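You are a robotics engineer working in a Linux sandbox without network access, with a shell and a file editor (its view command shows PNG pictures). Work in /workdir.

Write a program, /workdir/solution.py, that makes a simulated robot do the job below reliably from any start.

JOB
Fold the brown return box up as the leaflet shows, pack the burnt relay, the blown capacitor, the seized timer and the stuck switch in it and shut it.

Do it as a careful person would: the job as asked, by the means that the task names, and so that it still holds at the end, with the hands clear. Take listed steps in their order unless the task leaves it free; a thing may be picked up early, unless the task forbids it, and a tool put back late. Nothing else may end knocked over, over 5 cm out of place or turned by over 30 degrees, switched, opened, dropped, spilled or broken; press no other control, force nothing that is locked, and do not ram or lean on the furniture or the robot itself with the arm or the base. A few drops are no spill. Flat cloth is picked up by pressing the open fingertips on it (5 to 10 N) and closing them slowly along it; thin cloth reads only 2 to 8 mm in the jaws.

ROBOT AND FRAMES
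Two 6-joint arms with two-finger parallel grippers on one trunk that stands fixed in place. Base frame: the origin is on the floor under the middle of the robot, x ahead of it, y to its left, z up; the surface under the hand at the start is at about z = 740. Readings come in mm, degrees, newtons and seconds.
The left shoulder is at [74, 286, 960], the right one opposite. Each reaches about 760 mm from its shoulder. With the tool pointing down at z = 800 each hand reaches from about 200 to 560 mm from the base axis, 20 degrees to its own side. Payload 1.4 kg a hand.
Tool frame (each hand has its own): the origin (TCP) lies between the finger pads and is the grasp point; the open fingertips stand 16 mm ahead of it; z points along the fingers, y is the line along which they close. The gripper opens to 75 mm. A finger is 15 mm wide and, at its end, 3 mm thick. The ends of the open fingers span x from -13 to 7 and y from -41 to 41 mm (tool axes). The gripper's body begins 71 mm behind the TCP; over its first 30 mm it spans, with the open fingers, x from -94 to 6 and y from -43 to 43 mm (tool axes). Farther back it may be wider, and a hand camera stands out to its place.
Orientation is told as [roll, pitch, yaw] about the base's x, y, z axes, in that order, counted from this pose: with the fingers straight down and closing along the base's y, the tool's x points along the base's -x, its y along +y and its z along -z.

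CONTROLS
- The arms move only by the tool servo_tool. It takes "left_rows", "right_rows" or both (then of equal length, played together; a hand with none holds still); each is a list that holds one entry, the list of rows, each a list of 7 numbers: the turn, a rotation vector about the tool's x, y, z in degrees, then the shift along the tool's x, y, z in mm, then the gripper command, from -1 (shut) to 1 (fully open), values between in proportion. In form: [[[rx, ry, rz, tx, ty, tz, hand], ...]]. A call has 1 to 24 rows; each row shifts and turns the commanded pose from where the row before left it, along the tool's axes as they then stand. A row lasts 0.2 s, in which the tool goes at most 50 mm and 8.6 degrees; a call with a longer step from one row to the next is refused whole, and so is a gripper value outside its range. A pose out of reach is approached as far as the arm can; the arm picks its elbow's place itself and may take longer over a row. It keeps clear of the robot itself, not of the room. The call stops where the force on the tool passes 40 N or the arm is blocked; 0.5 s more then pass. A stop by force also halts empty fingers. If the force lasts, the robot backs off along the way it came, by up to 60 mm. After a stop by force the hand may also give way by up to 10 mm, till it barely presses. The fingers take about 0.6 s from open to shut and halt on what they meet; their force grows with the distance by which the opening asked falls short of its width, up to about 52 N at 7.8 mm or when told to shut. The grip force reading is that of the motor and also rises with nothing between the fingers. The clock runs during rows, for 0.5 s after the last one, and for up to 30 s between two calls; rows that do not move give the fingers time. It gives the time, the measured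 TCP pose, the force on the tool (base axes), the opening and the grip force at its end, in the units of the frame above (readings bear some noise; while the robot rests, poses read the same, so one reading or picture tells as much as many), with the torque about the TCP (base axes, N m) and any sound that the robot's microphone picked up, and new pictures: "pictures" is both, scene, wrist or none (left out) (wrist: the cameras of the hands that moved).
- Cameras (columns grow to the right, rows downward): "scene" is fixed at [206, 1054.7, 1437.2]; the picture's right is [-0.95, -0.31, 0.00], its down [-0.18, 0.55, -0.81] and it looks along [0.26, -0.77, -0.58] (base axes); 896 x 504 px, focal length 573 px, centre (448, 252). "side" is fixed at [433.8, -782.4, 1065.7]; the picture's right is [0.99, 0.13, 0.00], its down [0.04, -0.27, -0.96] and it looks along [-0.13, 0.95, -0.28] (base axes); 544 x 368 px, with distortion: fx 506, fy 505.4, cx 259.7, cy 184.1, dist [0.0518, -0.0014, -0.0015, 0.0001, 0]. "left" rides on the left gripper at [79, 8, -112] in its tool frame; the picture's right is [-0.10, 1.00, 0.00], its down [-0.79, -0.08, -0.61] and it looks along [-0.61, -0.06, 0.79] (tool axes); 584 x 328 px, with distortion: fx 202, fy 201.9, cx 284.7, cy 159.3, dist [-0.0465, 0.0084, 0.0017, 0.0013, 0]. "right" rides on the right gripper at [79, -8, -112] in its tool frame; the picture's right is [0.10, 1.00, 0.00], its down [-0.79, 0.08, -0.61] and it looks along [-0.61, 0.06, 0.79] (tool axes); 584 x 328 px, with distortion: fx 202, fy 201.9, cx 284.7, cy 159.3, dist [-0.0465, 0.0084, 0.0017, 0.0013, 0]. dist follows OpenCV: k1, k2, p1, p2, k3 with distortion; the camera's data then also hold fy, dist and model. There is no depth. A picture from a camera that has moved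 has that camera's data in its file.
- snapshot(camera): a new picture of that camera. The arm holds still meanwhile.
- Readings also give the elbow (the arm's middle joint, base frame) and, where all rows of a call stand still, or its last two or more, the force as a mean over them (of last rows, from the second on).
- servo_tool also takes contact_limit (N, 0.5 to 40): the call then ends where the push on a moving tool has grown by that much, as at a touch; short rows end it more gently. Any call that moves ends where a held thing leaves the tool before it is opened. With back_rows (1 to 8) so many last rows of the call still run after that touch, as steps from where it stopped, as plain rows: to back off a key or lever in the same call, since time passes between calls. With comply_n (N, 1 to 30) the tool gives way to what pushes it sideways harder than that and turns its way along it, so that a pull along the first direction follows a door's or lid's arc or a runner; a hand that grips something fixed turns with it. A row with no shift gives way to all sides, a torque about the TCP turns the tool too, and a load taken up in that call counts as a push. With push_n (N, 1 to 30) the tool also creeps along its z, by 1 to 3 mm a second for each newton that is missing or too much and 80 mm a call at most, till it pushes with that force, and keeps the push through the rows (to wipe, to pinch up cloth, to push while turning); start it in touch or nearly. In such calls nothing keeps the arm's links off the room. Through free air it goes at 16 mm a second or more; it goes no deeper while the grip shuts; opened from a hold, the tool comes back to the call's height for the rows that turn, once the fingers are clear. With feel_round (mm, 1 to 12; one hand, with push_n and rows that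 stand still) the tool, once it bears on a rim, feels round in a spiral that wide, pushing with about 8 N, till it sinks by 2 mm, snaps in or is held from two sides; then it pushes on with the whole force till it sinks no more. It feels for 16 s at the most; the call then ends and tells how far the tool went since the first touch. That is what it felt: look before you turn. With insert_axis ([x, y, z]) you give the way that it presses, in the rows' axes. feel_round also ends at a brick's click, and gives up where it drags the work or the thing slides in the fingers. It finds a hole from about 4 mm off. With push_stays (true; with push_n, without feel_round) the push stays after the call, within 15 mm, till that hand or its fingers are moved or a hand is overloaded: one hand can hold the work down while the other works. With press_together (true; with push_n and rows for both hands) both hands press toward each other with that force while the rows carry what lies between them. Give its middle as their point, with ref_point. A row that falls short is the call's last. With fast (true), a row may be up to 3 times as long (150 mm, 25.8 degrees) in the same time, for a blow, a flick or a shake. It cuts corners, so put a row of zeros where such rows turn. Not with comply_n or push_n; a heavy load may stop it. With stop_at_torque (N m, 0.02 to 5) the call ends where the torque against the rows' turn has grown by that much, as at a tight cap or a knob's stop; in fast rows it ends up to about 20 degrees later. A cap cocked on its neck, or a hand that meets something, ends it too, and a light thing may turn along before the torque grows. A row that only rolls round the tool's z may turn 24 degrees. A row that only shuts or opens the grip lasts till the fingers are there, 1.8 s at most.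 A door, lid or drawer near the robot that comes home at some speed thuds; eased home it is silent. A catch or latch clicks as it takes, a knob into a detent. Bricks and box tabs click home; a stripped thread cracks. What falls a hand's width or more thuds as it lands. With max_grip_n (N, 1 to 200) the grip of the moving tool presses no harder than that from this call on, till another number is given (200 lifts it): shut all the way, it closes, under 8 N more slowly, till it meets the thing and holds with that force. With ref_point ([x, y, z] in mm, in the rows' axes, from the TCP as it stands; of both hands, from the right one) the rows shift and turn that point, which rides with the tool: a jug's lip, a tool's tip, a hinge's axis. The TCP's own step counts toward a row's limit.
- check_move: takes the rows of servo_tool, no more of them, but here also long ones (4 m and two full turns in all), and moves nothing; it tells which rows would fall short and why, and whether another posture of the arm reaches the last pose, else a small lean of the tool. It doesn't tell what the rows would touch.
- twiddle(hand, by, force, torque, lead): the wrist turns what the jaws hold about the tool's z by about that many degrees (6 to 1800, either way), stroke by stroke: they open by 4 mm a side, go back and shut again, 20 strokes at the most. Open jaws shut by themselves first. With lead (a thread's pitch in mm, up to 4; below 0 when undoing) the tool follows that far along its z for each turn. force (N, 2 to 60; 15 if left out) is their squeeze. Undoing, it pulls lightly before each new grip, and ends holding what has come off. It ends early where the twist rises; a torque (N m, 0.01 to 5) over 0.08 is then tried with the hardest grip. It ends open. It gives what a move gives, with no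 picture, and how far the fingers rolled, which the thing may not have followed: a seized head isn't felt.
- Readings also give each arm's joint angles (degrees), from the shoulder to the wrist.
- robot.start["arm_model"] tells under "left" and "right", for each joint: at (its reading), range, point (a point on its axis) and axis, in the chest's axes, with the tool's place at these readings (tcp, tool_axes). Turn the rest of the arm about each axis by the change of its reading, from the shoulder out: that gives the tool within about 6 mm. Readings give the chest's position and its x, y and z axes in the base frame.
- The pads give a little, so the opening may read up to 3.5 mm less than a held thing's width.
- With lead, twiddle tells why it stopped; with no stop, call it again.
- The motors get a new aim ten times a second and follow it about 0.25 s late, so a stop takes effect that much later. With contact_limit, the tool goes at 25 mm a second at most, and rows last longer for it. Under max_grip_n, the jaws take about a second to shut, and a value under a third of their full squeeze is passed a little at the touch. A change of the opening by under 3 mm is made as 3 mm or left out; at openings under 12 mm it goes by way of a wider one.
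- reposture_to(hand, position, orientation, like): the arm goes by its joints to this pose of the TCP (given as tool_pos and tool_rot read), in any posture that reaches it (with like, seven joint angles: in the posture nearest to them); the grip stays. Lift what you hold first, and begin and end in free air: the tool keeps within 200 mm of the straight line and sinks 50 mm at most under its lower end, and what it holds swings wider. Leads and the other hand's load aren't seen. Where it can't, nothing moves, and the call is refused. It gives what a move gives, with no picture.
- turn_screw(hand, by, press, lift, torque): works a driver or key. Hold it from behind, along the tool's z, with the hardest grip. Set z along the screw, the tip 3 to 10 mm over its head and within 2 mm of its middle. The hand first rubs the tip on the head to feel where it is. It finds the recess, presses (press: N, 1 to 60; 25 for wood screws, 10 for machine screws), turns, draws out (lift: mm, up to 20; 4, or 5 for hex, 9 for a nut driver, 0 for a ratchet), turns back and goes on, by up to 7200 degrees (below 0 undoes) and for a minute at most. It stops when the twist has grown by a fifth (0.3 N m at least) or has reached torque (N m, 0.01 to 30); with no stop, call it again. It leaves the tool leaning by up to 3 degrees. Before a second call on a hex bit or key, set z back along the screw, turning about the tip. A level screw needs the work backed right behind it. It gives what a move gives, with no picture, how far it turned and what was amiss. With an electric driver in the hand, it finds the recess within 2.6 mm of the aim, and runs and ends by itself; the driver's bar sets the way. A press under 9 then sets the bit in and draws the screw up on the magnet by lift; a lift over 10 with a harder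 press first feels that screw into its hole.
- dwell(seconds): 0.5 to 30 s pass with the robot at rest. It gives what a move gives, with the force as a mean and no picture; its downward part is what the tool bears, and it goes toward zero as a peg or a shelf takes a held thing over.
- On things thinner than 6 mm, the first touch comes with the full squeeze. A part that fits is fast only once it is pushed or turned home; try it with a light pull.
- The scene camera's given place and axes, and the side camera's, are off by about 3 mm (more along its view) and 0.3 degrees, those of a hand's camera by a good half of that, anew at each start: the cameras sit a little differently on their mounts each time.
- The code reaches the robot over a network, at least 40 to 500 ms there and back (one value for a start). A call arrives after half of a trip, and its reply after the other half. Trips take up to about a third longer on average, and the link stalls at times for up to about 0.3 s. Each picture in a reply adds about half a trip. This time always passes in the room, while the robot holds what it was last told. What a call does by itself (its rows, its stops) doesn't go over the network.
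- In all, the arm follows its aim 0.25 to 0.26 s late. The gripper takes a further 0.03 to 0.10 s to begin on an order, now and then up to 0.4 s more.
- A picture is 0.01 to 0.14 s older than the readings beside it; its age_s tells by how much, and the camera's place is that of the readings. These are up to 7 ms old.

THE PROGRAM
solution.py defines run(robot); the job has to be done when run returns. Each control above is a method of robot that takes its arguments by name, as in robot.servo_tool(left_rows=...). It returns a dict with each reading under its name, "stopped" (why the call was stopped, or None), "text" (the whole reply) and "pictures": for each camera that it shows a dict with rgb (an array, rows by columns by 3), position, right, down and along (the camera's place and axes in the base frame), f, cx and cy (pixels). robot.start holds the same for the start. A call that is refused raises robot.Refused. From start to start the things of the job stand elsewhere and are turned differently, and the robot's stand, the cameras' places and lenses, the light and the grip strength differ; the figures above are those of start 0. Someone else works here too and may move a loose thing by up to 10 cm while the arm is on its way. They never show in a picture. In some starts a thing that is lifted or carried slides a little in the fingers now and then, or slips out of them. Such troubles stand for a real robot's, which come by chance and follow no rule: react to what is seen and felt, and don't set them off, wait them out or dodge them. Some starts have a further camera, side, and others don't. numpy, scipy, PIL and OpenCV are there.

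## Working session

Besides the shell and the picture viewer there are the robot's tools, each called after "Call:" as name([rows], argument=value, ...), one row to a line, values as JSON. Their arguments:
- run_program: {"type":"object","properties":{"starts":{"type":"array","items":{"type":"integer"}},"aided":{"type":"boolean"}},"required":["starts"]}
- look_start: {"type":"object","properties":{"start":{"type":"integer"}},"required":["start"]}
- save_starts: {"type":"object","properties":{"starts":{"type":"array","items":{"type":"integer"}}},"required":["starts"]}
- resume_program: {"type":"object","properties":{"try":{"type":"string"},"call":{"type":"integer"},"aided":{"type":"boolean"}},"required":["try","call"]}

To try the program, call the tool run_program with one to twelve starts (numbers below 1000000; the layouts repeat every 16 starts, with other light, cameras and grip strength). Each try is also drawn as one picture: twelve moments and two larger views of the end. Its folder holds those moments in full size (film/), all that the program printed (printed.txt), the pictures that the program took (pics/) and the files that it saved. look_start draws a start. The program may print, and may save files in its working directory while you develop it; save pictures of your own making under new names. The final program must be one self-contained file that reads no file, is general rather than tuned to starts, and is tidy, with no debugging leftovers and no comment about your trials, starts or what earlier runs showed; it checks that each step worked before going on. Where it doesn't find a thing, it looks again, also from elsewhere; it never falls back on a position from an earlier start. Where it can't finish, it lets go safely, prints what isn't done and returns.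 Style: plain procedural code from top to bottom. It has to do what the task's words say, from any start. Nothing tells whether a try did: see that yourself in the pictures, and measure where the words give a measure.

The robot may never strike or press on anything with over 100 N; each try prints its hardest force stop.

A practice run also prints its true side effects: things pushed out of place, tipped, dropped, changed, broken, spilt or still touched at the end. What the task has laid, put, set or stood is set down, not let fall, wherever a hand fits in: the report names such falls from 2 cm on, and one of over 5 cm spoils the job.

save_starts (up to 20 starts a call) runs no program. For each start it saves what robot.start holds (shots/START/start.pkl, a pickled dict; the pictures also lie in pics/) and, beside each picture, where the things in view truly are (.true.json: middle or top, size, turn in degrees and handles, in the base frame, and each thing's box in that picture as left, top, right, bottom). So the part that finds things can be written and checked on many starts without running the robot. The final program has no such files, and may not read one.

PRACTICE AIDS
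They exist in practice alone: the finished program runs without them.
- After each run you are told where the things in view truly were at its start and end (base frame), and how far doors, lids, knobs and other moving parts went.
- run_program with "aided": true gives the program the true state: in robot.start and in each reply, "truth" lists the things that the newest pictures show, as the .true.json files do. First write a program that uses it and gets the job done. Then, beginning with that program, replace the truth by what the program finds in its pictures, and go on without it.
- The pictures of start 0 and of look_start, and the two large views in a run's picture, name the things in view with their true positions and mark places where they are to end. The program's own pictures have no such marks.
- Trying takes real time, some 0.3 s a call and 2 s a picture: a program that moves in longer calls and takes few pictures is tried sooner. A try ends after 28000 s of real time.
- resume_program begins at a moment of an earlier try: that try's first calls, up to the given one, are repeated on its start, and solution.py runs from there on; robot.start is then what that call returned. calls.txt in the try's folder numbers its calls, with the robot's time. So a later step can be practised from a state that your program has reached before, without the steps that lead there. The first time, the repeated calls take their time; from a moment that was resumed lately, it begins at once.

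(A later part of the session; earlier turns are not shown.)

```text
truly, at the start (base frame, mm): brown return box middle [396.0, 243.0, 741.0], turned -81.0 degrees; burnt relay middle [622.0, 31.0, 750.0], turned 99.0 degrees; brown return box inside top [398.0, 243.0, 743.0], turned -81.0 degrees; blown capacitor middle [410.0, 16.0, 750.0], turned -32.0 degrees; seized timer middle [524.0, 38.0, 751.0], turned 2.0 degrees; stuck switch middle [453.0, -51.0, 750.0], turned 3.0 degrees; brown return box front wall middle [292.0, 226.0, 741.0], turned to -0.0 degrees (shut 90.0, open 0.0); brown return box wall top middle [264.0, 221.0, 741.0], turned to -0.0 degrees (shut 90.0, open 0.0); brown return box inner wall middle [237.0, 217.0, 741.0], turned to 0.0 degrees (shut 90.0, open 0.0); brown return box right front ear middle [309.0, 111.0, 741.0], turned to -0.0 degrees (shut 90.0, open 0.0); brown return box left front ear middle [272.0, 340.0, 741.0], turned to -0.0 degrees (shut 90.0, open 0.0); brown return box right side middle [415.0, 128.0, 741.0], turned to 0.0 degrees (shut 90.0, open 0.0); brown return box left side middle [378.0, 358.0, 741.0], turned to 0.0 degrees (shut 90.0, open 0.0); brown return box back wall middle [501.0, 260.0, 741.0], turned to -0.0 degrees (shut 90.0, open 0.0); brown return box right back ear middle [520.0, 146.0, 741.0], turned to 0.0 degrees (shut 90.0, open 0.0); brown return box left back ear middle [482.0, 375.0, 741.0], turned to 0.0 degrees (shut 90.0, open 0.0)
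truly, at the end (base frame, mm): brown return box middle [387.0, -174.0, 741.0], turned -6.0 degrees; burnt relay middle [548.0, -264.0, 750.0], turned -2.0 degrees; brown return box inside top [387.0, -173.0, 743.0], turned -6.0 degrees; blown capacitor middle [613.0, -261.0, 750.0], turned -1.0 degrees; seized timer middle [539.0, -335.0, 751.0], turned 1.0 degrees; stuck switch middle [619.0, -335.0, 750.0], turned 0.0 degrees; brown return box wall top middle [376.0, -285.0, 784.0], turned to 34.4 degrees (shut 90.0, open 0.0); brown return box left front ear middle [312.0, -247.0, 771.0], turned to 87.4 degrees (shut 90.0, open 0.0); brown return box inner wall middle [378.0, -263.0, 795.0], turned to 73.3 degrees (shut 90.0, open 0.0); brown return box front wall middle [378.0, -270.0, 761.0], turned to 52.8 degrees (shut 90.0, open 0.0); brown return box left side middle [292.0, -165.0, 766.0], turned to 79.5 degrees (shut 90.0, open 0.0); brown return box right front ear middle [442.0, -259.0, 766.0], turned to 89.2 degrees (shut 90.0, open 0.0); brown return box left back ear middle [327.0, -88.0, 771.0], turned to 86.4 degrees (shut 90.0, open 0.0); brown return box right side middle [479.0, -183.0, 766.0], turned to 89.5 degrees (shut 90.0, open 0.0); brown return box lid flap middle [418.0, 128.0, 744.0], turned to -0.0 degrees (shut 90.0, open 0.0); brown return box left lid wing middle [303.0, 46.0, 744.0], turned to 1.2 degrees (shut 90.0, open 0.0)
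truly, parts that move: brown return box front wall turns from 90 (shut) to 0 (open) degrees: -0 at the start, -0 to 92 on the way, 52.8 at the end; brown return box wall top turns from 90 (shut) to 0 (open) degrees: -0 at the start, -0 to 61.1 on the way, 34.4 at the end; brown return box inner wall turns from 90 (shut) to 0 (open) degrees: 0 at the start, 0 to 124.4 on the way, 73.3 at the end; brown return box right front ear turns from 90 (shut) to 0 (open) degrees: -0 at the start, -78.9 to 172 on the way, 89.2 at the end; brown return box left front ear turns from 90 (shut) to 0 (open) degrees: -0 at the start, -26.6 to 172 on the way, 87.4 at the end; brown return box right side turns from 90 (shut) to 0 (open) degrees: 0 at the start, 0 to 161.4 on the way, 89.5 at the end; brown return box left side turns from 90 (shut) to 0 (open) degrees: 0 at the start, 0 to 146.8 on the way, 79.5 at the end; brown return box back wall turns from 90 (shut) to 0 (open) degrees: -0 at the start, -0 to 18.8 on the way, 2.1 at the end
Trouble when trying to fold the front wall: the tabs did not click into their slots.
Trouble when trying to fold the front wall: the tabs did not click into their slots.
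Trouble when trying to fold the front wall: the tabs did not click into their slots.
Not done: fold the front wall, bend the back wall, fold the right wing, fold the left wing, fold the flap, rai
0:0/0s 1:0/204s 2:89/33s 3:105/20s 4:116/77s 5:163/51s 6:192/33s 7:207/32s 8:222/34s 9:237/33s 10:252/319s FAILED  real 3068

start 191: the program ran to its end; ended at 943 s after 471 calls; force stops 0; side effects: none; picture: runs/064_start191/film.png
truly, at the start (base frame, mm): brown return box middle [451.0, 243.0, 741.0], turned -77.0 degrees; burnt relay middle [502.0, -34.0, 750.0], turned 93.0 degrees; brown return box inside top [453.0, 244.0, 743.0], turned -77.0 degrees; blown capacitor middle [693.0, 48.0, 750.0], turned 150.0 degrees; seized timer middle [594.0, -156.0, 751.0], turned -165.0 degrees; stuck switch middle [411.0, -137.0, 750.0], turned -16.0 degrees; brown return box inner wall middle [294.0, 208.0, 741.0], turned to -0.0 degrees (shut 90.0, open 0.0); brown return box wall top middle [320.0, 214.0, 741.0], turned to -0.0 degrees (shut 90.0, open 0.0); brown return box front wall middle [348.0, 220.0, 741.0], turned to -0.0 degrees (shut 90.0, open 0.0); brown return box right front ear middle [372.0, 107.0, 741.0], turned to -0.0 degrees (shut 90.0, open 0.0); brown return box left front ear middle [321.0, 333.0, 741.0], turned to -0.0 degrees (shut 90.0, open 0.0); brown return box right side middle [477.0, 130.0, 741.0], turned to 0.0 degrees (shut 90.0, open 0.0); brown return box left side middle [426.0, 357.0, 741.0], turned to 0.0 degrees (shut 90.0, open 0.0); brown return box back wall middle [555.0, 267.0, 741.0], turned to -0.0 degrees (shut 90.0, open 0.0); brown return box right back ear middle [580.0, 154.0, 741.0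], turned to 0.0 degrees (shut 90.0, open 0.0); brown return box left back ear middle [529.0, 380.0, 741.0], turned to 0.0 degrees (shut 90.0, open 0.0)
truly, at the end (base frame, mm): brown return box middle [392.0, -154.0, 741.0], turned -2.0 degrees; burnt relay middle [428.0, -186.0, 753.0], turned -2.0 degrees; brown return box inside top [392.0, -152.0, 743.0], turned -2.0 degrees; blown capacitor middle [353.0, -128.0, 753.0], turned -2.0 degrees; seized timer middle [433.0, -127.0, 754.0], turned 178.0 degrees; stuck switch middle [355.0, -184.0, 753.0], turned -1.0 degrees; brown return box left front ear middle [328.0, -230.0, 766.0], turned to 89.6 degrees (shut 90.0, open 0.0); brown return box wall top middle [390.0, -232.0, 791.0], turned to 89.9 degrees (shut 90.0, open 0.0); brown return box front wall middle [390.0, -236.0, 766.0], turned to 89.4 degrees (shut 90.0, open 0.0); brown return box inner wall middle [390.0, -228.0, 766.0], turned to 89.3 degrees (shut 90.0, open 0.0); brown return box left side middle [301.0, -151.0, 766.0], turned to 90.0 degrees (shut 90.0, open 0.0); brown return box right front ear middle [452.0, -234.0, 766.0], turned to 89.6 degrees (shut 90.0, open 0.0); brown return box left lid wing middle [309.0, -76.0, 853.0], turned to 93.1 degrees (shut 90.0, open 0.0); brown return box lid flap middle [394.0, -96.0, 936.0], turned to 52.2 degrees (shut 90.0, open 0.0); brown return box left back ear middle [331.0, -72.0, 766.0], turned to 87.1 degrees (shut 90.0, open 0.0); brown return box lid middle [395.0, -60.0, 854.0], turned to 52.6 degrees (shut 90.0, open 0.0)
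truly, parts that move: brown return box inner wall turns from 90 (shut) to 0 (open) degrees: -0 at the start, -0 to 110 on the way, 89.3 at the end; brown return box wall top turns from 90 (shut) to 0 (open) degrees: -0 at the start, -0.1 to 98.3 on the way, 89.9 at the end; brown return box front wall turns from 90 (shut) to 0 (open) degrees: -0 at the start, -0.2 to 90.8 on the way, 89.4 at the end; brown return box right front ear turns from 90 (shut) to 0 (open) degrees: -0 at the start, -78.7 to 172 on the way, 89.6 at the end; brown return box left front ear turns from 90 (shut) to 0 (open) degrees: -0 at the start, -78.9 to 172 on the way, 89.6 at the end; brown return box right side turns from 90 (shut) to 0 (open) degrees: 0 at the start, 0 to 161.2 on the way, 90.1 at the end; brown return box left side turns from 90 (shut) to 0 (open) degrees: 0 at the start, 0 to 162 on the way, 90 at the end; brown return box back wall turns from 90 (shut) to 0 (open) degrees: -0 at the start, -0 to 90.6 on the way, 67.1 at the end
The box is folded, packed and shut.
0:0/0s 1:0/231s 2:104/32s 3:120/20s 4:131/28s 5:149/51s 6:179/34s 7:194/33s 8:209/33s 9:224/32s 10:239/106s 11:290/14s 12:299/77s 13:344/48s 14:369/43s 15:391/21s 16:401/94s 17:452/43s  real 3199
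```

```bash
cd /workdir; ./lg 064_start187 432 999 all | cut -c1-220; ./lg 064_start191 452 999 all | cut -c1-220
```

```text
432 r:  box(388,-173,741,88) |  LBe=80 RBe=80 box(387,-178,736,88) 0.90
PARTS cap(422,-153,173) swi(348,-205,178) tim(348,-150,361) rel(428,-211,178) | TRUE rel(431,-208,753,178,0) cap(426,-149,753,177,0) tim(348,-146,754,-4,0) swi(353,-201,753,-2,0)
===== 17 shut the lid after call 432
433 go_both L(1,354,65) e(1,4,5) F(1,0,0) o74 R(-2,-141,72) e(-2,-1,-3) F(-3,1,0) o27
434 r:  box(388,-173,741,88) |   box(380,-173,734,88) 0.93
435 l:  box(388,-173,741,88) |   box(388,-166,740,88) 0.92
436 move_both L(-3,258,54) e(-3,4,1) F(-2,0,1) o74 R(-7,-95,23) e(-1,-2,-3) F(3,-2,-2)
437 move_both L(4,69,46) e(6,23,-6) F(-1,8,3) o74 R(-8,-97,23) e(-1,-11,-6) F(-2,-4,0)
438 move_both L(5,71,46) e(4,0,7) F(1,1,3) o74 R(-7,-144,117) e(-2,-1,-3) F(0,0,-1) o30
439 r: BW=91 LBe=93 RBe=93 LID=56 box(391,-183,741,86) |  BW=90 LID=58 LBe=80 RBe=80 box(381,-181,736,88) 0.87
440 tuck_flap R(2,-66,141) e(0,-3,2) F(0,0,0) o30
441 move_both L(10,86,48) e(1,7,-3) F(0,1,0) o74 R(0,-65,91) e(2,-9,2) F(-3,-1,1) o30
442 move_both L(12,80,52) e(2,9,-4) F(2,1,1) o74 R(0,-51,87) e(2,-8,-2) F(0,-3,0) o30
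443 move_both L(8,79,46) e(1,3,0) F(-1,0,0) o74 R(-2,-53,65) e(1,-2,5) F(-3,-1,3) o30
444 move_both L(9,84,43) e(8,-12,19) F(-2,0,2) o75 R(-3,-100,127) e(-3,-2,-4) F(0,-1,-1) o30
445 go R(-1,-68,97) e(-1,-1,0) F(1,-1,-2) o22
446 shut_lid R(2,-68,58) e(4,0,22) F(-1,-2,12) o22
447 shut_lid L(8,135,96) e(-2,0,-5) F(3,-2,-1) o74
448 shut_lid R(-2,-87,144) e(-2,0,-3) F(0,-1,-1) o75
449 go L(-189,602,204) e(0,-1,10) F(0,-1,-1) o44
450 r:  box(390,-153,741,85) |  LID=92 FL=88 box(379,-164,736,86) 0.61
451 go R(-145,-268,194) e(1,-1,-1) F(3,-2,1) o59
##### The box is folded, packed and shut.
##### 0:0/0s 1:0/174s 2:86/31s 3:102/21s 4:115/49s 5:145/49s 6:175/32s 7:190/32s 8:205/31s 9:220/33s 10:235/95s 11:284/15s 12:294/46s 13:322/46s 14:347/42s 15:370/21s 16:380/88s 17:432/43s  real 2930

452 r:  box(390,-174,741,90) |  BW=39 box(389,-174,738,89) 0.78
PARTS cap(422,-201,0) tim(426,-143,182) swi(348,-200,180) cap(350,-143,360) | TRUE rel(427,-201,753,0,0) cap(350,-145,753,0,0) tim(430,-142,754,179,0) swi(354,-201,753,0,0)
===== 17 shut the lid after call 452
453 go_both L(-4,355,67) e(-4,5,7) F(0,1,1) o74 R(2,-141,73) e(2,-1,-2) F(-3,2,0) o46
454 r:  box(390,-174,741,90) |   box(391,-176,739,89) 0.92
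455 l:  box(390,-174,741,90) |   box(383,-169,735,88) 0.94
456 move_both L(-5,259,56) e(-5,6,3) F(1,1,0) o74 R(7,-94,29) e(0,-1,-5) F(1,-1,-1)
457 move_both L(-1,64,49) e(1,18,-3) F(-2,6,3) o74 R(9,-97,30) e(3,-12,-7) F(0,-3,-2)
458 move_both L(0,64,49) e(4,-2,7) F(1,0,3) o74 R(8,-144,124) e(1,-2,-4) F(2,-2,0) o30
459 r: BW=90 LBe=90 RBe=90 LID=61 box(393,-182,741,89) |  BW=90 LID=61 LBe=84 RBe=84 box(393,-185,740,89) 0.85
460 tuck_flap R(2,-68,131) e(3,-2,1) F(0,0,0) o30
461 move_both L(-11,79,42) e(-1,8,-4) F(1,0,0) o74 R(2,-63,89) e(4,-8,0) F(2,-2,1) o30
462 move_both L(-11,73,45) e(-1,9,-7) F(0,0,0) o74 R(1,-50,86) e(4,-8,-2) F(0,-1,1) o30
463 move_both L(-14,72,41) e(-2,3,-1) F(-1,0,0) o74 R(1,-52,65) e(4,-2,5) F(-1,-2,3) o30
464 move_both L(-14,78,34) e(4,-12,16) F(0,-1,2) o75 R(0,-99,126) e(0,-2,-5) F(1,0,0) o30
465 go R(2,-68,94) e(2,-1,-3) F(3,1,0) o24
466 shut_lid R(2,-70,49) e(8,-2,15) F(1,-1,6) o21
467 shut_lid L(-18,127,87) e(-5,1,-8) F(0,0,-1) o74
468 shut_lid R(1,-87,142) e(1,0,-5) F(0,0,-1) o75
469 go L(-195,609,202) e(-7,-1,11) F(2,1,1) o54
470 r: LID=53 box(392,-154,741,88) |  LID=83 FL=88 box(389,-165,737,88) 0.71
471 go R(-161,-261,190) e(4,0,-3) F(0,-1,2) o63
##### The box is folded, packed and shut.
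##### 0:0/0s 1:0/231s 2:104/32s 3:120/20s 4:131/28s 5:149/51s 6:179/34s 7:194/33s 8:209/33s 9:224/32s 10:239/106s 11:290/14s 12:299/77s 13:344/48s 14:369/43s 15:391/21s 16:401/94s 17:452/43s  real 319
```

```bash
cd /workdir && ./lg 058 all | cut -c1-220; diff <(sed -n '/^def lean_lid_over/,/^# ------.*the job/p' runs/058*/solution.py) <(sed -n '/^def lean_lid_over/,/^# ------.*the job/p' p/e_fold.py); ls runs/064_start187 runs/064_start187/film
```

```text
===== 14 fold the flap after call 405
406 go L(-462,-110,194) e(1,2,5) F(0,0,-1)
407 go R(89,3,78) e(-2,3,0) F(-1,1,0) o40
408 r: RS=91 RBe=85 RFe=90 WT=90 IW=90 FW=89 BW=15 LBe=87 RW=96 LS=91 box(310,-45,741,-2) |   box(308,-41,739,-1) 0.89
409 take_wall R(90,0,28) e(-4,3,0) F(0,1,1) o40
410 grip R(90,-2,26) e(-3,2,-2) F(1,0,0) o2
411 slide R(125,167,30) e(0,1,-1) F(1,-3,0) o2
412 release R(126,166,80) e(1,0,-4) F(0,0,0) o30
413 r:  box(380,-169,741,85) |   box(383,-169,738,87) 0.98
414 go_both L(3,352,74) e(3,0,7) F(-2,0,0) R(5,201,89) e(5,1,1) F(-3,-2,1)
415 r: LW=92 box(380,-169,741,85) |   box(382,-163,742,87) 0.97
416 l:  box(380,-169,741,85) |   box(389,-166,743,87) 0.97
417 get_under L(1,350,2) e(5,-1,12) F(-1,2,4)
418 get_under L(2,294,8) e(2,2,2) F(1,0,1)
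419 pin R(-6,199,-1) e(28,43,50) F(-1,-3,14)
420 sweep L(1,300,14) e(0,7,-16) F(2,1,-5)
421 sweep L(0,297,23) e(-1,13,-12) F(-3,3,-3)
422 sweep L(-1,289,27) e(-2,16,-8) F(0,3,-1)
423 sweep L(-1,280,30) e(-3,16,-2) F(1,3,0)
424 sweep L(-1,277,28) e(-1,18,3) F(-3,4,2)
425 sweep L(-1,275,28) e(-1,19,4) F(-3,4,2)
426 sweep L(-1,275,28) e(-1,19,4) F(-1,5,2)
427 sweep L(0,329,90) e(0,0,1) F(2,-1,0)
428 unpin R(-4,202,95) e(2,0,-6) F(0,0,0)
429 l: FL=48 box(377,-173,741,85) |  FL=45 box(392,-171,742,87) 0.94
430 go_both L(3,351,74) e(3,-1,7) F(0,0,1) R(1,202,91) e(1,2,3) F(0,1,1)
431 r:  box(377,-173,741,85) |   box(383,-168,742,87) 0.95
432 l:  box(377,-173,741,85) |  WT=85 box(390,-164,741,87) 0.92
433 get_under L(0,349,5) e(5,-3,14) F(1,0,3)
434 get_under L(1,294,10) e(1,1,2) F(0,1,-1)
435 pin R(-4,194,2) e(28,44,49) F(-2,-1,13)
436 sweep L(1,293,24) e(0,4,-1) F(-1,1,0)
437 sweep L(0,288,31) e(-1,7,-2) F(2,1,-2)
438 sweep L(-1,280,33) e(-2,10,1) F(-2,2,0)
439 sweep L(-1,276,32) e(-1,14,5) F(-1,3,2)
440 sweep L(-1,274,32) e(-1,15,5) F(-2,4,1)
441 sweep L(-1,274,31) e(-1,15,5) F(-1,3,1)
442 sweep L(0,328,93) e(1,-1,1) F(-1,0,-2)
443 unpin R(-6,194,97) e(2,-1,-7) F(0,0,-1)
444 l:  box(377,-173,741,85) |  WT=83 box(394,-170,743,88) 0.94
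===== 15 raise the back wall after call 444
445 go_both L(2,349,97) e(2,-1,7) F(0,0,0) R(1,7,80) e(1,2,2) F(0,1,1)
446 r: LFe=90 box(377,-173,741,85) |  FW=94 WT=85 box(376,-174,742,87) 0.96
447 pin R(-1,3,-1) e(12,20,23) F(0,0,13)
448 l:  box(377,-173,741,85) |  FW=94 WT=84 box(391,-166,742,87) 0.92
449 raise_back L(2,255,34) e(2,0,3) F(2,0,0) FL=50 IW=90 FW=89 WT=90 LS=91 RS=91 LFe=90 LBe=87 RBe=85 box(377,-173,741,85 t0)
450 raise_back L(3,91,73) e(3,6,3) F(-1,3,1) LID=5 BW=77 IW=90 FW=89 WT=90 RBe=89 LS=91 RW=96 RS=90 LBe=89 box(377,-173,741,85 t0)
451 raise_back L(4,73,71) e(4,10,1) F(-4,6,1) LID=7 BW=90 IW=90 RBe=90 FW=89 WT=90 LS=91 RS=90 RW=96 LBe=90 box(377,-173,741,85 t0)
452 raise_back L(-2,281,91) e(-2,1,1) F(1,0,-1) FL=50 IW=90 FW=89 WT=90 LS=91 RS=90 LBe=88 BW=33 RBe=86 box(377,-173,741,85 t0)
453 unpin R(-15,-2,99) e(0,2,-5) F(-1,0,0)
454 r: BW=33 box(377,-173,741,85) |  FW=94 WT=85 BW=32 box(376,-172,742,87) 0.90
455 go L(-188,583,191) e(4,-1,4) F(2,0,1)
===== 17 shut the lid after call 455
456 go_both L(2,350,67) e(2,0,7) F(0,-1,1) o74 R(0,-137,76) e(0,3,1) F(-1,1,1)
457 r:  box(377,-173,741,85) |  WT=85 box(373,-175,740,86) 0.83
458 l:  box(377,-173,741,85) |  WT=85 box(385,-168,740,88) 0.94
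459 move_both L(2,255,60) e(2,2,7) F(-2,0,1) o74 R(-14,-95,23) e(0,2,-4) F(0,0,-1) FW=89 WT=90 IW=90 LFe=90 FL=50 LW=92 LS=91 RS=90 RW=96 BW=35 box(376,-177,741,85 t0)
460 move_both L(4,52,60) e(7,6,8) F(-4,3,1) o74 R(-15,-95,25) e(0,-5,-6) F(1,-2,0) FW=89 WT=89 IW=90 BW=90 LID=61 RBe=90 FL=50 LBe=90 RW=96 RS=90 LW=92 box(375,-178,741,84 t0)
461 move_both L(5,53,62) e(3,0,10) F(-2,1,2) o74 R(-15,-144,117) e(-2,2,-5) F(0,1,0) o30 BW=90 LID=59 RBe=90 FL=50 LBe=90 WT=89 RW=96 LW=92 RS=90 FW=89 IW=90 box(376,-178,741,84 t0)
462 r: BW=90 LID=59 RBe=90 LBe=90 box(376,-178,741,84) |  BW=91 LID=58 LBe=88 RBe=85 box(370,-176,740,87) 0.84
463 tuck_flap R(2,-69,137) e(0,1,1) F(0,0,1) o30
464 move_both L(19,59,63) e(2,7,1) F(-2,4,0) o75 R(0,-60,89) e(2,-4,0) F(0,-2,1) o30 FL=74 BW=90 WT=89 LID=71 RBe=90 IW=90 FW=89 LBe=90 RW=96 RS=90 box(376,-169,741,83 t0)
465 move_both L(19,61,63) e(2,16,-5) F(0,3,1) o75 R(1,-50,83) e(3,-8,-5) F(0,-3,1) o30 FL=91 WT=89 BW=86 LID=77 IW=90 FW=89 RBe=89 LBe=89 RW=96 RS=90 box(376,-169,741,83 t0)
466 move_both L(20,61,61) e(5,12,4) F(1,3,2) o75 R(1,-51,61) e(4,-7,1) F(0,-5,2) o30 FL=92 WT=89 BW=87 IW=90 FW=89 LID=84 RBe=89 LBe=89 RW=96 RS=90 LW=92 box(376,-168,741,83 t0)
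467 move_both L(16,68,44) e(6,-2,11) F(-1,0,0) o74 R(-2,-97,127) e(-2,1,-4) F(1,0,-1) o30 BW=87 LID=85 RBe=89 LBe=89 WT=89 FL=92 RW=96 RS=90 LW=92 FW=89 box(376,-168,741,83 t0)
468 go R(1,-52,93) e(1,3,-2) F(2,-1,-1)
469 pin R(1,-58,44) e(5,13,12) F(-2,2,7)
470 shut_lid L(18,109,109) e(2,-1,4) F(2,-1,0) o74 WT=89 IW=90 FW=89 FL=85 LFe=90 LID=95 BW=88 RBe=90 LBe=90 RW=95 box(376,-169,741,83 t0)
471 shut_lid R(-1,-54,66) e(-1,1,-4) F(-1,0,-1) WT=89 IW=90 FW=89 FL=85 LFe=90 LID=95 BW=88 RBe=90 LBe=90 LW=92 box(376,-169,741,83 t0)
472 unpin R(-1,-53,147) e(-1,2,-6) F(-1,0,-1)
474 r: LID=95 FL=85 box(376,-169,741,83) |  LID=84 FL=88 RBe=84 box(368,-178,739,86) 0.91
480 go L(-194,584,195) e(2,0,4) F(2,0,1) o55
481 go R(-133,-249,187) e(1,4,-4) F(1,0,1)
##### The box is folded, packed and shut.
##### 14:405/63s 15:444/20s 17:455/37s  real 733

25c25,26
<     for stage in (((162, 34, 0.5, 1), (153, 27, 2, 1)), ((145, 25, 3, 1), (143, 23, 3.5, 1)), ((143, 2, 3.5, 3),)):
---
>     for stage in (((162, 34, 0.5, 1), (153, 27, 2, 1)), ((145, 25, 3, 1), (143, 24, 3.5, 1)), ((142, 23, 3.5, 1), (142, 2, 3.5, 3))):
>         given = (tip('left', low) - back) @ S.V
27,28c28,29
<                   [pressing('right', by_hinge(x, z), R, push * S.V - down * UP, under, rows=4) for x, z, push, down in stage],
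<                   low, under, 12)
---
>                   [pressing('right', by_hinge(x - given, z), R, push * S.V - down * UP, under, rows=4)
>                    for x, z, push, down in stage], low, under, 12)
30a32
>     believe(np.r_[at(0, given), S.fit[3:]])
40,42c42,46
<     R = across('right', at(0, -55), S.V, 25, S.V)
<     go('right', at(0, -55, 95), R, 0, clear=0)
<     pin('right', at(0, -55, 53), R, 10)
---
>     R, rim = across('right', at(0, -67), S.V), at(0, -67, 52)
>     go('right', rim + 45 * UP, R, 22, clear=0)
>     ahead = lag('right') * [1, 1, 0]
>     move('right', [to(rim + ahead), pressing('right', rim + ahead, R, -10 * UP)], step=8)
>     down = tip('right')[2] < rim[2] + 12
44,46c48,49
<     move('right', [to(tip('right'), R), to(at(0, -55, 70))], step=8)
<     unpin('right')
<     S.reply = S.robot.dwell(seconds=2)
---
>     move('right', [to(rim + ahead, R), to(rim + 20 * UP, rows=3), to(rim + 95 * UP - 20 * S.V, R, 75)], step=15)
>     rest('left')
50c53
<     if fold('lid') + fold('back wall') < 174:
---
>     if not down or fold('lid') + fold('back wall') < 164:
runs/064_start187:
calls.txt
film
film.png
log.txt
pics
printed.txt
shot003.pkl
shot005.pkl
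shot013.pkl
shot015.pkl
shot024.pkl
shot026.pkl
shot034.pkl
shot036.pkl
shot038.pkl
shot040.pkl
shot048.pkl
shot050.pkl
shot057.pkl
shot060.pkl
shot064.pkl
shot068.pkl
shot072.pkl
shot075.pkl
shot079.pkl
shot082.pkl
shot086.pkl
shot088.pkl
shot090.pkl
shot102.pkl
shot106.pkl
shot108.pkl
shot115.pkl
shot117.pkl
shot119.pkl
shot131.pkl
shot133.pkl
shot135.pkl
shot145.pkl
shot147.pkl
shot149.pkl
shot161.pkl
shot163.pkl
shot165.pkl
shot175.pkl
shot177.pkl
shot179.pkl
shot184.pkl
shot189.pkl
shot192.pkl
shot194.pkl
shot199.pkl
shot204.pkl
shot207.pkl
shot209.pkl
shot214.pkl
shot219.pkl
shot222.pkl
shot224.pkl
shot229.pkl
shot234.pkl
shot238.pkl
shot244.pkl
shot246.pkl
shot255.pkl
shot257.pkl
shot284.pkl
shot286.pkl
shot294.pkl
shot296.pkl
shot302.pkl
shot304.pkl
shot305.pkl
shot322.pkl
shot325.pkl
shot330.pkl
shot332.pkl
shot333.pkl
shot347.pkl
shot350.pkl
shot356.pkl
shot358.pkl
shot359.pkl
shot370.pkl
shot372.pkl
shot374.pkl
shot380.pkl
shot383.pkl
shot385.pkl
shot391.pkl
shot396.pkl
shot398.pkl
shot403.pkl
shot408.pkl
shot410.pkl
shot415.pkl
shot420.pkl
shot422.pkl
shot427.pkl
shot432.pkl
shot434.pkl
shot435.pkl
shot439.pkl
shot450.pkl
solution.py
state00.pkl
state01.pkl
state02.pkl
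state03.pkl
state04.pkl
state05.pkl
state06.pkl
state07.pkl
state08.pkl
state09.pkl
state10.pkl
state11.pkl
state12.pkl
state13.pkl
state14.pkl
state15.pkl
state16.pkl
state17.pkl

runs/064_start187/film:
00_0s.png
01_39s.png
02_74s.png
03_109s.png
04_142s.png
05_184s.png
06_289s.png
07_404s.png
08_532s.png
09_624s.png
10_733s.png
11_853s.png
```

```bash
cd /workdir; ls; wc -l p/*.py; cat p/a_arm.py
```

```text
build.py
cam.py
ears.py
ed.py
fitv.py
fv.py
gview.py
kin.py
lg
mock.py
mock2.py
mont.py
p
p_bak_0240
p_bak_0500
p_bak_0730
p_bak_2200
p_bak_2350
pics
runs
shots
sim2d.py
solution.py
src
start0
sv.py
t1.py
t10.py
t11.py
t12.py
t13.py
t14.py
t15.py
t16.py
t2.py
t20.py
t21.py
t22.py
t23.py
t24.py
t24b.py
t25.py
t26.py
t27.py
t28.py
t29.py
t3.py
t30.py
t31.py
t4.py
t5.py
t6.py
t7.py
t8.py
t9.py
v
vt.py
x_cap.py
x_lift.py
x_nopack.py
  338 p/a_arm.py
  245 p/b_see.py
  294 p/c_look.py
  359 p/d_parts.py
  632 p/e_fold.py
  123 p/z_debug.py
 1991 total
"""Folds the return box as its leaflet shows, packs the four failed parts and shuts it.

Lengths are in mm, angles in degrees, forces in N. Points of the box are told as (u, v, z):
u across it to the right, v from the middle of its floor toward the lid, z up from the table.
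"""
from itertools import product
from types import SimpleNamespace

import cv2
import numpy as np
from scipy.spatial.transform import Rotation

TABLE = 740.0
UP = np.array([0.0, 0.0, 1.0])
HANDS = ('left', 'right')
SIGN = {'left': -1, 'right': 1}
OTHER = {'left': 'right', 'right': 'left'}
DOWN = np.diag([-1.0, 1.0, -1.0])       # tool axes with the fingers straight down
TIP = np.array([0.0, 0.0, 16.0])        # the shut fingertips, in tool axes
STIFFNESS = np.array([80, 80, 80, 10, 10, 10.0])        # of the joints, N m per radian
LIMITS = np.array([[-148, 173], [-88, 118], [2, 175], [-88, 88], [2, 178], [-118, 118.0]])
EASY = LIMITS + np.array([[6, -6], [6, -6], [40, -8], [4, -4], [6, -6], [5, -5]])

BULK = np.array([(x, y * side, z) for side in (-1, 1) for x, y, z in (      # corners of a hand and its camera
    (96, 29, -99), (110, 29, -117), (76, 29, -143), (-96, 45, -71), (6, 45, -71), (6, 45, -130), (-80, 45, -130))])
BALLS = np.array([(4, 50, -3, 43), (4, -50, -3, 43), (-40, 0, -78, 117), (105, 0, -126, 41)])    # its room at the trunk

S = SimpleNamespace()       # all that the program knows at the moment


class Trouble(Exception):
    """A step that could not be done."""


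# ---------------------------------------------------------------- geometry

def unit(v):
    v = np.asarray(v, float)
    return v / np.linalg.norm(v, axis=-1, keepdims=True)


def cos(a):
    return np.cos(np.radians(a))


def sin(a):
    return np.sin(np.radians(a))


def heading(v):
    return np.degrees(np.arctan2(v[1], v[0]))


def way(a):
    return np.array([cos(a), sin(a), 0.0])


def wrap(a, period=360):
    return (a + period / 2) % period - period / 2


def apart(place, others):
    """How far a place is from the nearest of some others, as seen from above."""
    return min([np.linalg.norm((place - other)[:2]) for other in others] + [999])


def turn(axis, a):
    return Rotation.from_rotvec(unit(axis) * np.radians(a)).as_matrix()


def upright(yaw=0, lean=0, toward=(1, 0, 0)):
    """Tool axes with the fingers down and turned by yaw, their tips then swung toward a side."""
    return turn(np.cross(toward, UP), lean) @ turn(UP, yaw) @ DOWN


def shoulder(hand):
    return np.array([60.0, -300.0 * SIGN[hand], TABLE])


def across(hand, place, line, lean=0, toward=None):
    """Tool axes with the jaws closing along a line, the tips swung against it by lean."""
    facing = heading(place - shoulder(hand))
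    yaw = facing + wrap(heading(line) - 90 - facing, 180)
    return upright(yaw, lean, -line if toward is None else toward)


# ---------------------------------------------------------------- the arms

def arm_pose(hand, q):
    """TCP, tool axes, and a point and the axis of each joint, at the joint angles q."""
    s = SIGN[hand]
    points = np.array([[60, 0, 919], [80, 0, 960], [80, 0, 1224], [325, 0, 1284], [365, 0, 1210],
                       [325, 0, 1174.7], [280.8, 0, 1043.7]]) - [0, 300 * s, 0]
    axes = np.array([[0, 0, s], [0, 1, 0], [0, 1, 0], [0, 1, 0], [-s, 0, 0], [0, 0, -s]], float)
    turns = Rotation.from_rotvec(axes * np.radians(q - [0, 0, 90, 90, 90, 0])[:, None]).as_matrix()
    R, t, at, along = np.eye(3), np.zeros(3), [], []
    for point, axis, T in zip(points, axes, turns):
        at.append(R @ point + t)
        along.append(R @ axis)
        R, t = R @ T, t + R @ (point - T @ point)
    return R @ points[6] + t, R @ DOWN, np.array(at), np.array(along)


def joints(hand):
    return np.array(S.reply[hand + '_joint angles'], float)[[0, 1, 3, 4, 5, 6]]


def converge(hand, tcp, R, q):
    """Joint angles near q for a pose, and by how much they miss it."""
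    q = np.array(q, float)
    for _ in range(40):
        p, Q, at, along = arm_pose(hand, q)
        miss = np.r_[tcp - p, 200 * Rotation.from_matrix(R @ Q.T).as_rotvec()]
        if np.linalg.norm(miss) < 0.05:
            break
        J = np.vstack([np.cross(along, p - at).T, 200 * along.T])
        step = np.degrees(np.linalg.solve(J.T @ J + 50 * np.eye(6), J.T @ miss))
        q = np.clip(q + step * min(1, 20 / np.abs(step).max()), *LIMITS.T)
    return q, np.linalg.norm(miss)


def posture(hand, place, R, ref=TIP):
    """Joint angles that put the tool's point ref at a place, and by how much they miss it."""
    facing = heading(place - shoulder(hand))
    roll = np.clip(wrap(facing - heading(R[:, 1]) + 90) * SIGN[hand], -110, 110)
    return converge(hand, place - R @ ref, R, [facing * SIGN[hand], 20, 90, 70, 90, roll])


def reaches(hand, place, R, ref=TIP):
    """Whether the arm takes a pose with ease, clear of the table, of the robot's trunk and of the leaflet's board."""
    x, y, z = (place + (BALLS[:, :3] - ref) @ R.T).T
    beam = np.hypot(np.maximum(x - 120, 0), np.maximum(z - 848, 0)) - BALLS[:, 3]
    column = np.hypot(x[3] - 85, y[3] - shoulder(hand)[1]) - 35
    if (place + (BULK - ref) @ R.T)[:, 2].min() < TABLE + 8 or min(*beam, column) < S.margin:
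        return False
    q, miss = posture(hand, np.asarray(place, float), R, ref)
    x, y, z = (S.board[:, None] - arm_pose(hand, q)[2][3:]).T
    board = np.hypot(np.maximum(x * cos(30) - z * sin(30), 0), np.maximum(y, 0))
    return miss < 0.5 and np.all(q > EASY[:, 0]) and np.all(q < EASY[:, 1]) and board.min() > 70


def swing_to_reach(hand, axis, poses, ref=TIP, most=40):
    """The least turn about an axis that lets the arm reach all the poses."""
    for a in sorted(range(-most, most + 1, 5), key=abs):
        T = turn(axis, a)
        if all(reaches(hand, place, T @ R, ref) for place, R in poses):
            return T
    raise Trouble('the %s hand cannot reach its work' % hand)


def read_pose(hand):
    R = Rotation.from_euler('xyz', S.reply[hand + '_tool_rot'], degrees=True).as_matrix() @ DOWN
    return np.array(S.reply[hand + '_tool_pos'], float), R


def tip(hand, ref=TIP):
    p, R = read_pose(hand)
    return p + R @ ref


def aim(hand, ref=TIP):
    p, R = S.command[hand]
    return p + R @ ref


def force(hand):
    return np.array(S.reply[hand + '_force'], float)


def opening(hand):
    return S.reply[hand + '_opening']


def pad(R, side, gap):
    """The end of the finger that lies toward a side, in tool axes, with the jaws open by gap."""
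    return TIP + [0, np.sign(R[:, 1] @ side) * gap / 2, 0]


def to(place, R=None, gap=None, rows=0):
    """A waypoint; what is None stays as it is."""
    return place, R, gap, rows


def pressing(hand, place, R, F, ref=TIP, gap=None, rows=0):
    """The waypoint that makes the soft arm press with the force F while it rests at a place."""
    q, _ = posture(hand, place, R, ref)
    p0, Q0, at, along = arm_pose(hand, q)
    p, Q, _, _ = arm_pose(hand, q + np.degrees(np.cross(along, place - at) @ F / 1000 / STIFFNESS))
    return to(place + p + Q @ ref - p0 - Q0 @ ref, Q @ Q0.T @ R, gap, rows)


def spread(hand, path, ref, step, swing):
    """Poses of the TCP and openings, one for each row, along the waypoints of the point ref."""
    (p, R), gap = S.command[hand], S.gap[hand]
    poses = []
    for place, Q, new_gap, rows in path:
        start = p + R @ ref
        place = start if place is None else np.asarray(place, float)
        new_gap = gap if new_gap is None else new_gap
        twist = Rotation.from_matrix(R.T @ (R if Q is None else Q)).as_rotvec()
        far, angle = np.linalg.norm(place - start), np.degrees(np.linalg.norm(twist))
        n = int(max(rows - 1, far / step - 0.01, angle / swing, (far + angle) / 48, 0)) + 1
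        for k in np.arange(1, n + 1) / n:
            Rk = R @ Rotation.from_rotvec(twist * k).as_matrix()
            poses.append((start + (place - start) * k - Rk @ ref, Rk, gap + (new_gap - gap) * k))
        p, R, gap = poses[-1]
    return poses


def at_trunk():
    return "robot's body" in S.reply['text']


def play(plans, **options):
    """Sends the poses of one hand or both as rows. Tells whether they all ran."""
    total = max(map(len, plans.values()))
    for first in range(0, total, 24):
        rows = {}
        for hand, poses in plans.items():
            rows[hand + '_rows'] = [[]]
            for k in range(first, min(first + 24, total)):
                (p, R), (q, Q, gap) = S.command[hand], poses[min(k, len(poses) - 1)]
                twist = np.degrees(Rotation.from_matrix(R.T @ Q).as_rotvec())
                row = [*twist, *(R.T @ (q - p)), np.clip(gap / 37.5 - 1, -1, 1)]
                rows[hand + '_rows'][0].append([float(x) for x in row])
                S.command[hand], S.gap[hand] = (q, Q), gap
        S.reply = S.robot.servo_tool(**rows, **options)
        S.clicks += S.reply['text'].count('click')
        S.margin = min(S.margin + 4 * at_trunk(), 32)
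        if S.reply['stopped'] or 'out of reach' in S.reply['text']:
            S.command.update({hand: read_pose(hand) for hand in (HANDS if S.reply['stopped'] else plans)})
            for hand in S.pinned.keys() - plans.keys() if S.reply['stopped'] else ():
                move(hand, [pressing(hand, tip(hand), *S.pinned[hand][1:])], step=12)
            return False
    return True


def move(hand, path, ref=TIP, step=25, swing=8, **options):
    return play({hand: spread(hand, path, ref, step, swing)}, **options)


def lifted(hand, place, R, ref, clear):
    """A place raised to a clear height, and drawn in as far as the arm needs there; and the joint angles."""
    place = place + UP * max(0, TABLE + clear - place[2])
    for _ in range(8):
        q, miss = posture(hand, place, R, ref)
        if miss < 1 and q[2] > 30:
            break
        place = place + 15 * unit((shoulder(hand) - place) * [1, 1, 0])
    return place, q, miss


def route(hand, place, R, gap=None, ref=TIP, clear=100):
    """Waypoints up to a clear height, over by the joints, and down to a place."""
    start, Q = aim(hand, ref), S.command[hand][1]
    if np.linalg.norm((start - place)[:2]) < 30 and np.trace(Q.T @ R) > 2.8:
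        return [to(place, R, gap)]
    a, qa, miss = lifted(hand, start, Q, ref, clear)
    if miss > 2:
        a, qa = start, joints(hand)
    b, qb, miss = lifted(hand, place, R, ref, clear)
    if miss > 2:
        raise Trouble('the %s hand cannot reach its work' % hand)
    path = [to(a)] if a[2] > start[2] + 1 else []
    n = int(np.abs(qb - qa).max() / 7) + 1
    for k in range(1, n):
        p, Q, _, _ = arm_pose(hand, qa + (qb - qa) * k / n)
        p = p + Q @ ref
        path.append(to([p[0], p[1], np.clip(p[2], min(a[2], b[2]), max(a[2], b[2]) + 30)], Q))
    return path + [to(b, R, gap)] + ([to(place)] if np.linalg.norm(b - place) > 1 else [])


def go(hand, place, R, gap=None, ref=TIP, clear=100):
    """Takes a hand through free air to a place."""
    for _ in range(2):
        move(hand, route(hand, place, R, gap, ref, clear), ref, step=40, swing=8.4)
        if np.linalg.norm(tip(hand, ref) - place) < 25:
            return
        S.command[hand] = read_pose(hand)
        if at_trunk():
            move(hand, [to(tip(hand) + [60, 0, 10])])
    raise Trouble('the %s hand was stopped on its way' % hand)


def go_both(left, right, clear=100):
    """Takes both hands through free air, each to its (place, axes, opening)."""
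    goals = dict(zip(HANDS, (left, right)))
    play({hand: spread(hand, route(hand, *goal, clear=clear), TIP, 40, 8.4) for hand, goal in goals.items()})
    for hand, goal in goals.items():
        if np.linalg.norm(tip(hand) - goal[0]) > 25:
            go(hand, *goal, clear=clear)


def lag(hand, ref=TIP):
    """How far the command is ahead of where the hand has got to."""
    return aim(hand, ref) - tip(hand, ref)


def settle(hand, place, ref=TIP):
    """Makes up for what a hand in free air falls short of a place."""
    if np.linalg.norm(place - tip(hand, ref)) > 2.5:
        move(hand, [to(place + lag(hand, ref))], ref, step=15)


def grip(hand, newtons):
    move(hand, [to(None, gap=0)], max_grip_n=newtons)
    return opening(hand)


def release(hand, gap, away):
    """Opens the jaws where the hand is and draws it away."""
    move(hand, [to(None, gap=gap), to(tip(hand) + away)], step=20)


def resting(hand):
    """A place, axes and opening that keep a hand out of the way and out of the pictures."""
    return np.array([215.0, -420.0 * SIGN[hand], TABLE + 190]), upright(-35 * SIGN[hand]), 0


def rest(hand):
    if np.linalg.norm(tip(hand) - resting(hand)[0]) > 40:
        go(hand, *resting(hand), clear=150)


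def pin(hand, place, R, push=14, shove=0):
    """Holds the card down with the shut fingers, which stand over the place. That also tells the table's height."""
    ahead, F = lag(hand) * [1, 1, 0], shove - push * UP
    S.pinned[hand] = place, R, F
    if not move(hand, [to(place + ahead + 15 * UP), to(place + ahead - 3 * UP), pressing(hand, place + ahead, R, F)], step=12):
        raise Trouble('the %s hand could not hold the card down' % hand)
    if tip(hand)[2] < TABLE + 16:
        S.offset[hand][2] = tip(hand)[2] - TABLE - 2.5


def unpin(hand):
    if hand in S.pinned:
        place, R, _ = S.pinned.pop(hand)
        move(hand, [to(tip(hand) - 5 * UP, R), to(place + 100 * UP)])
```

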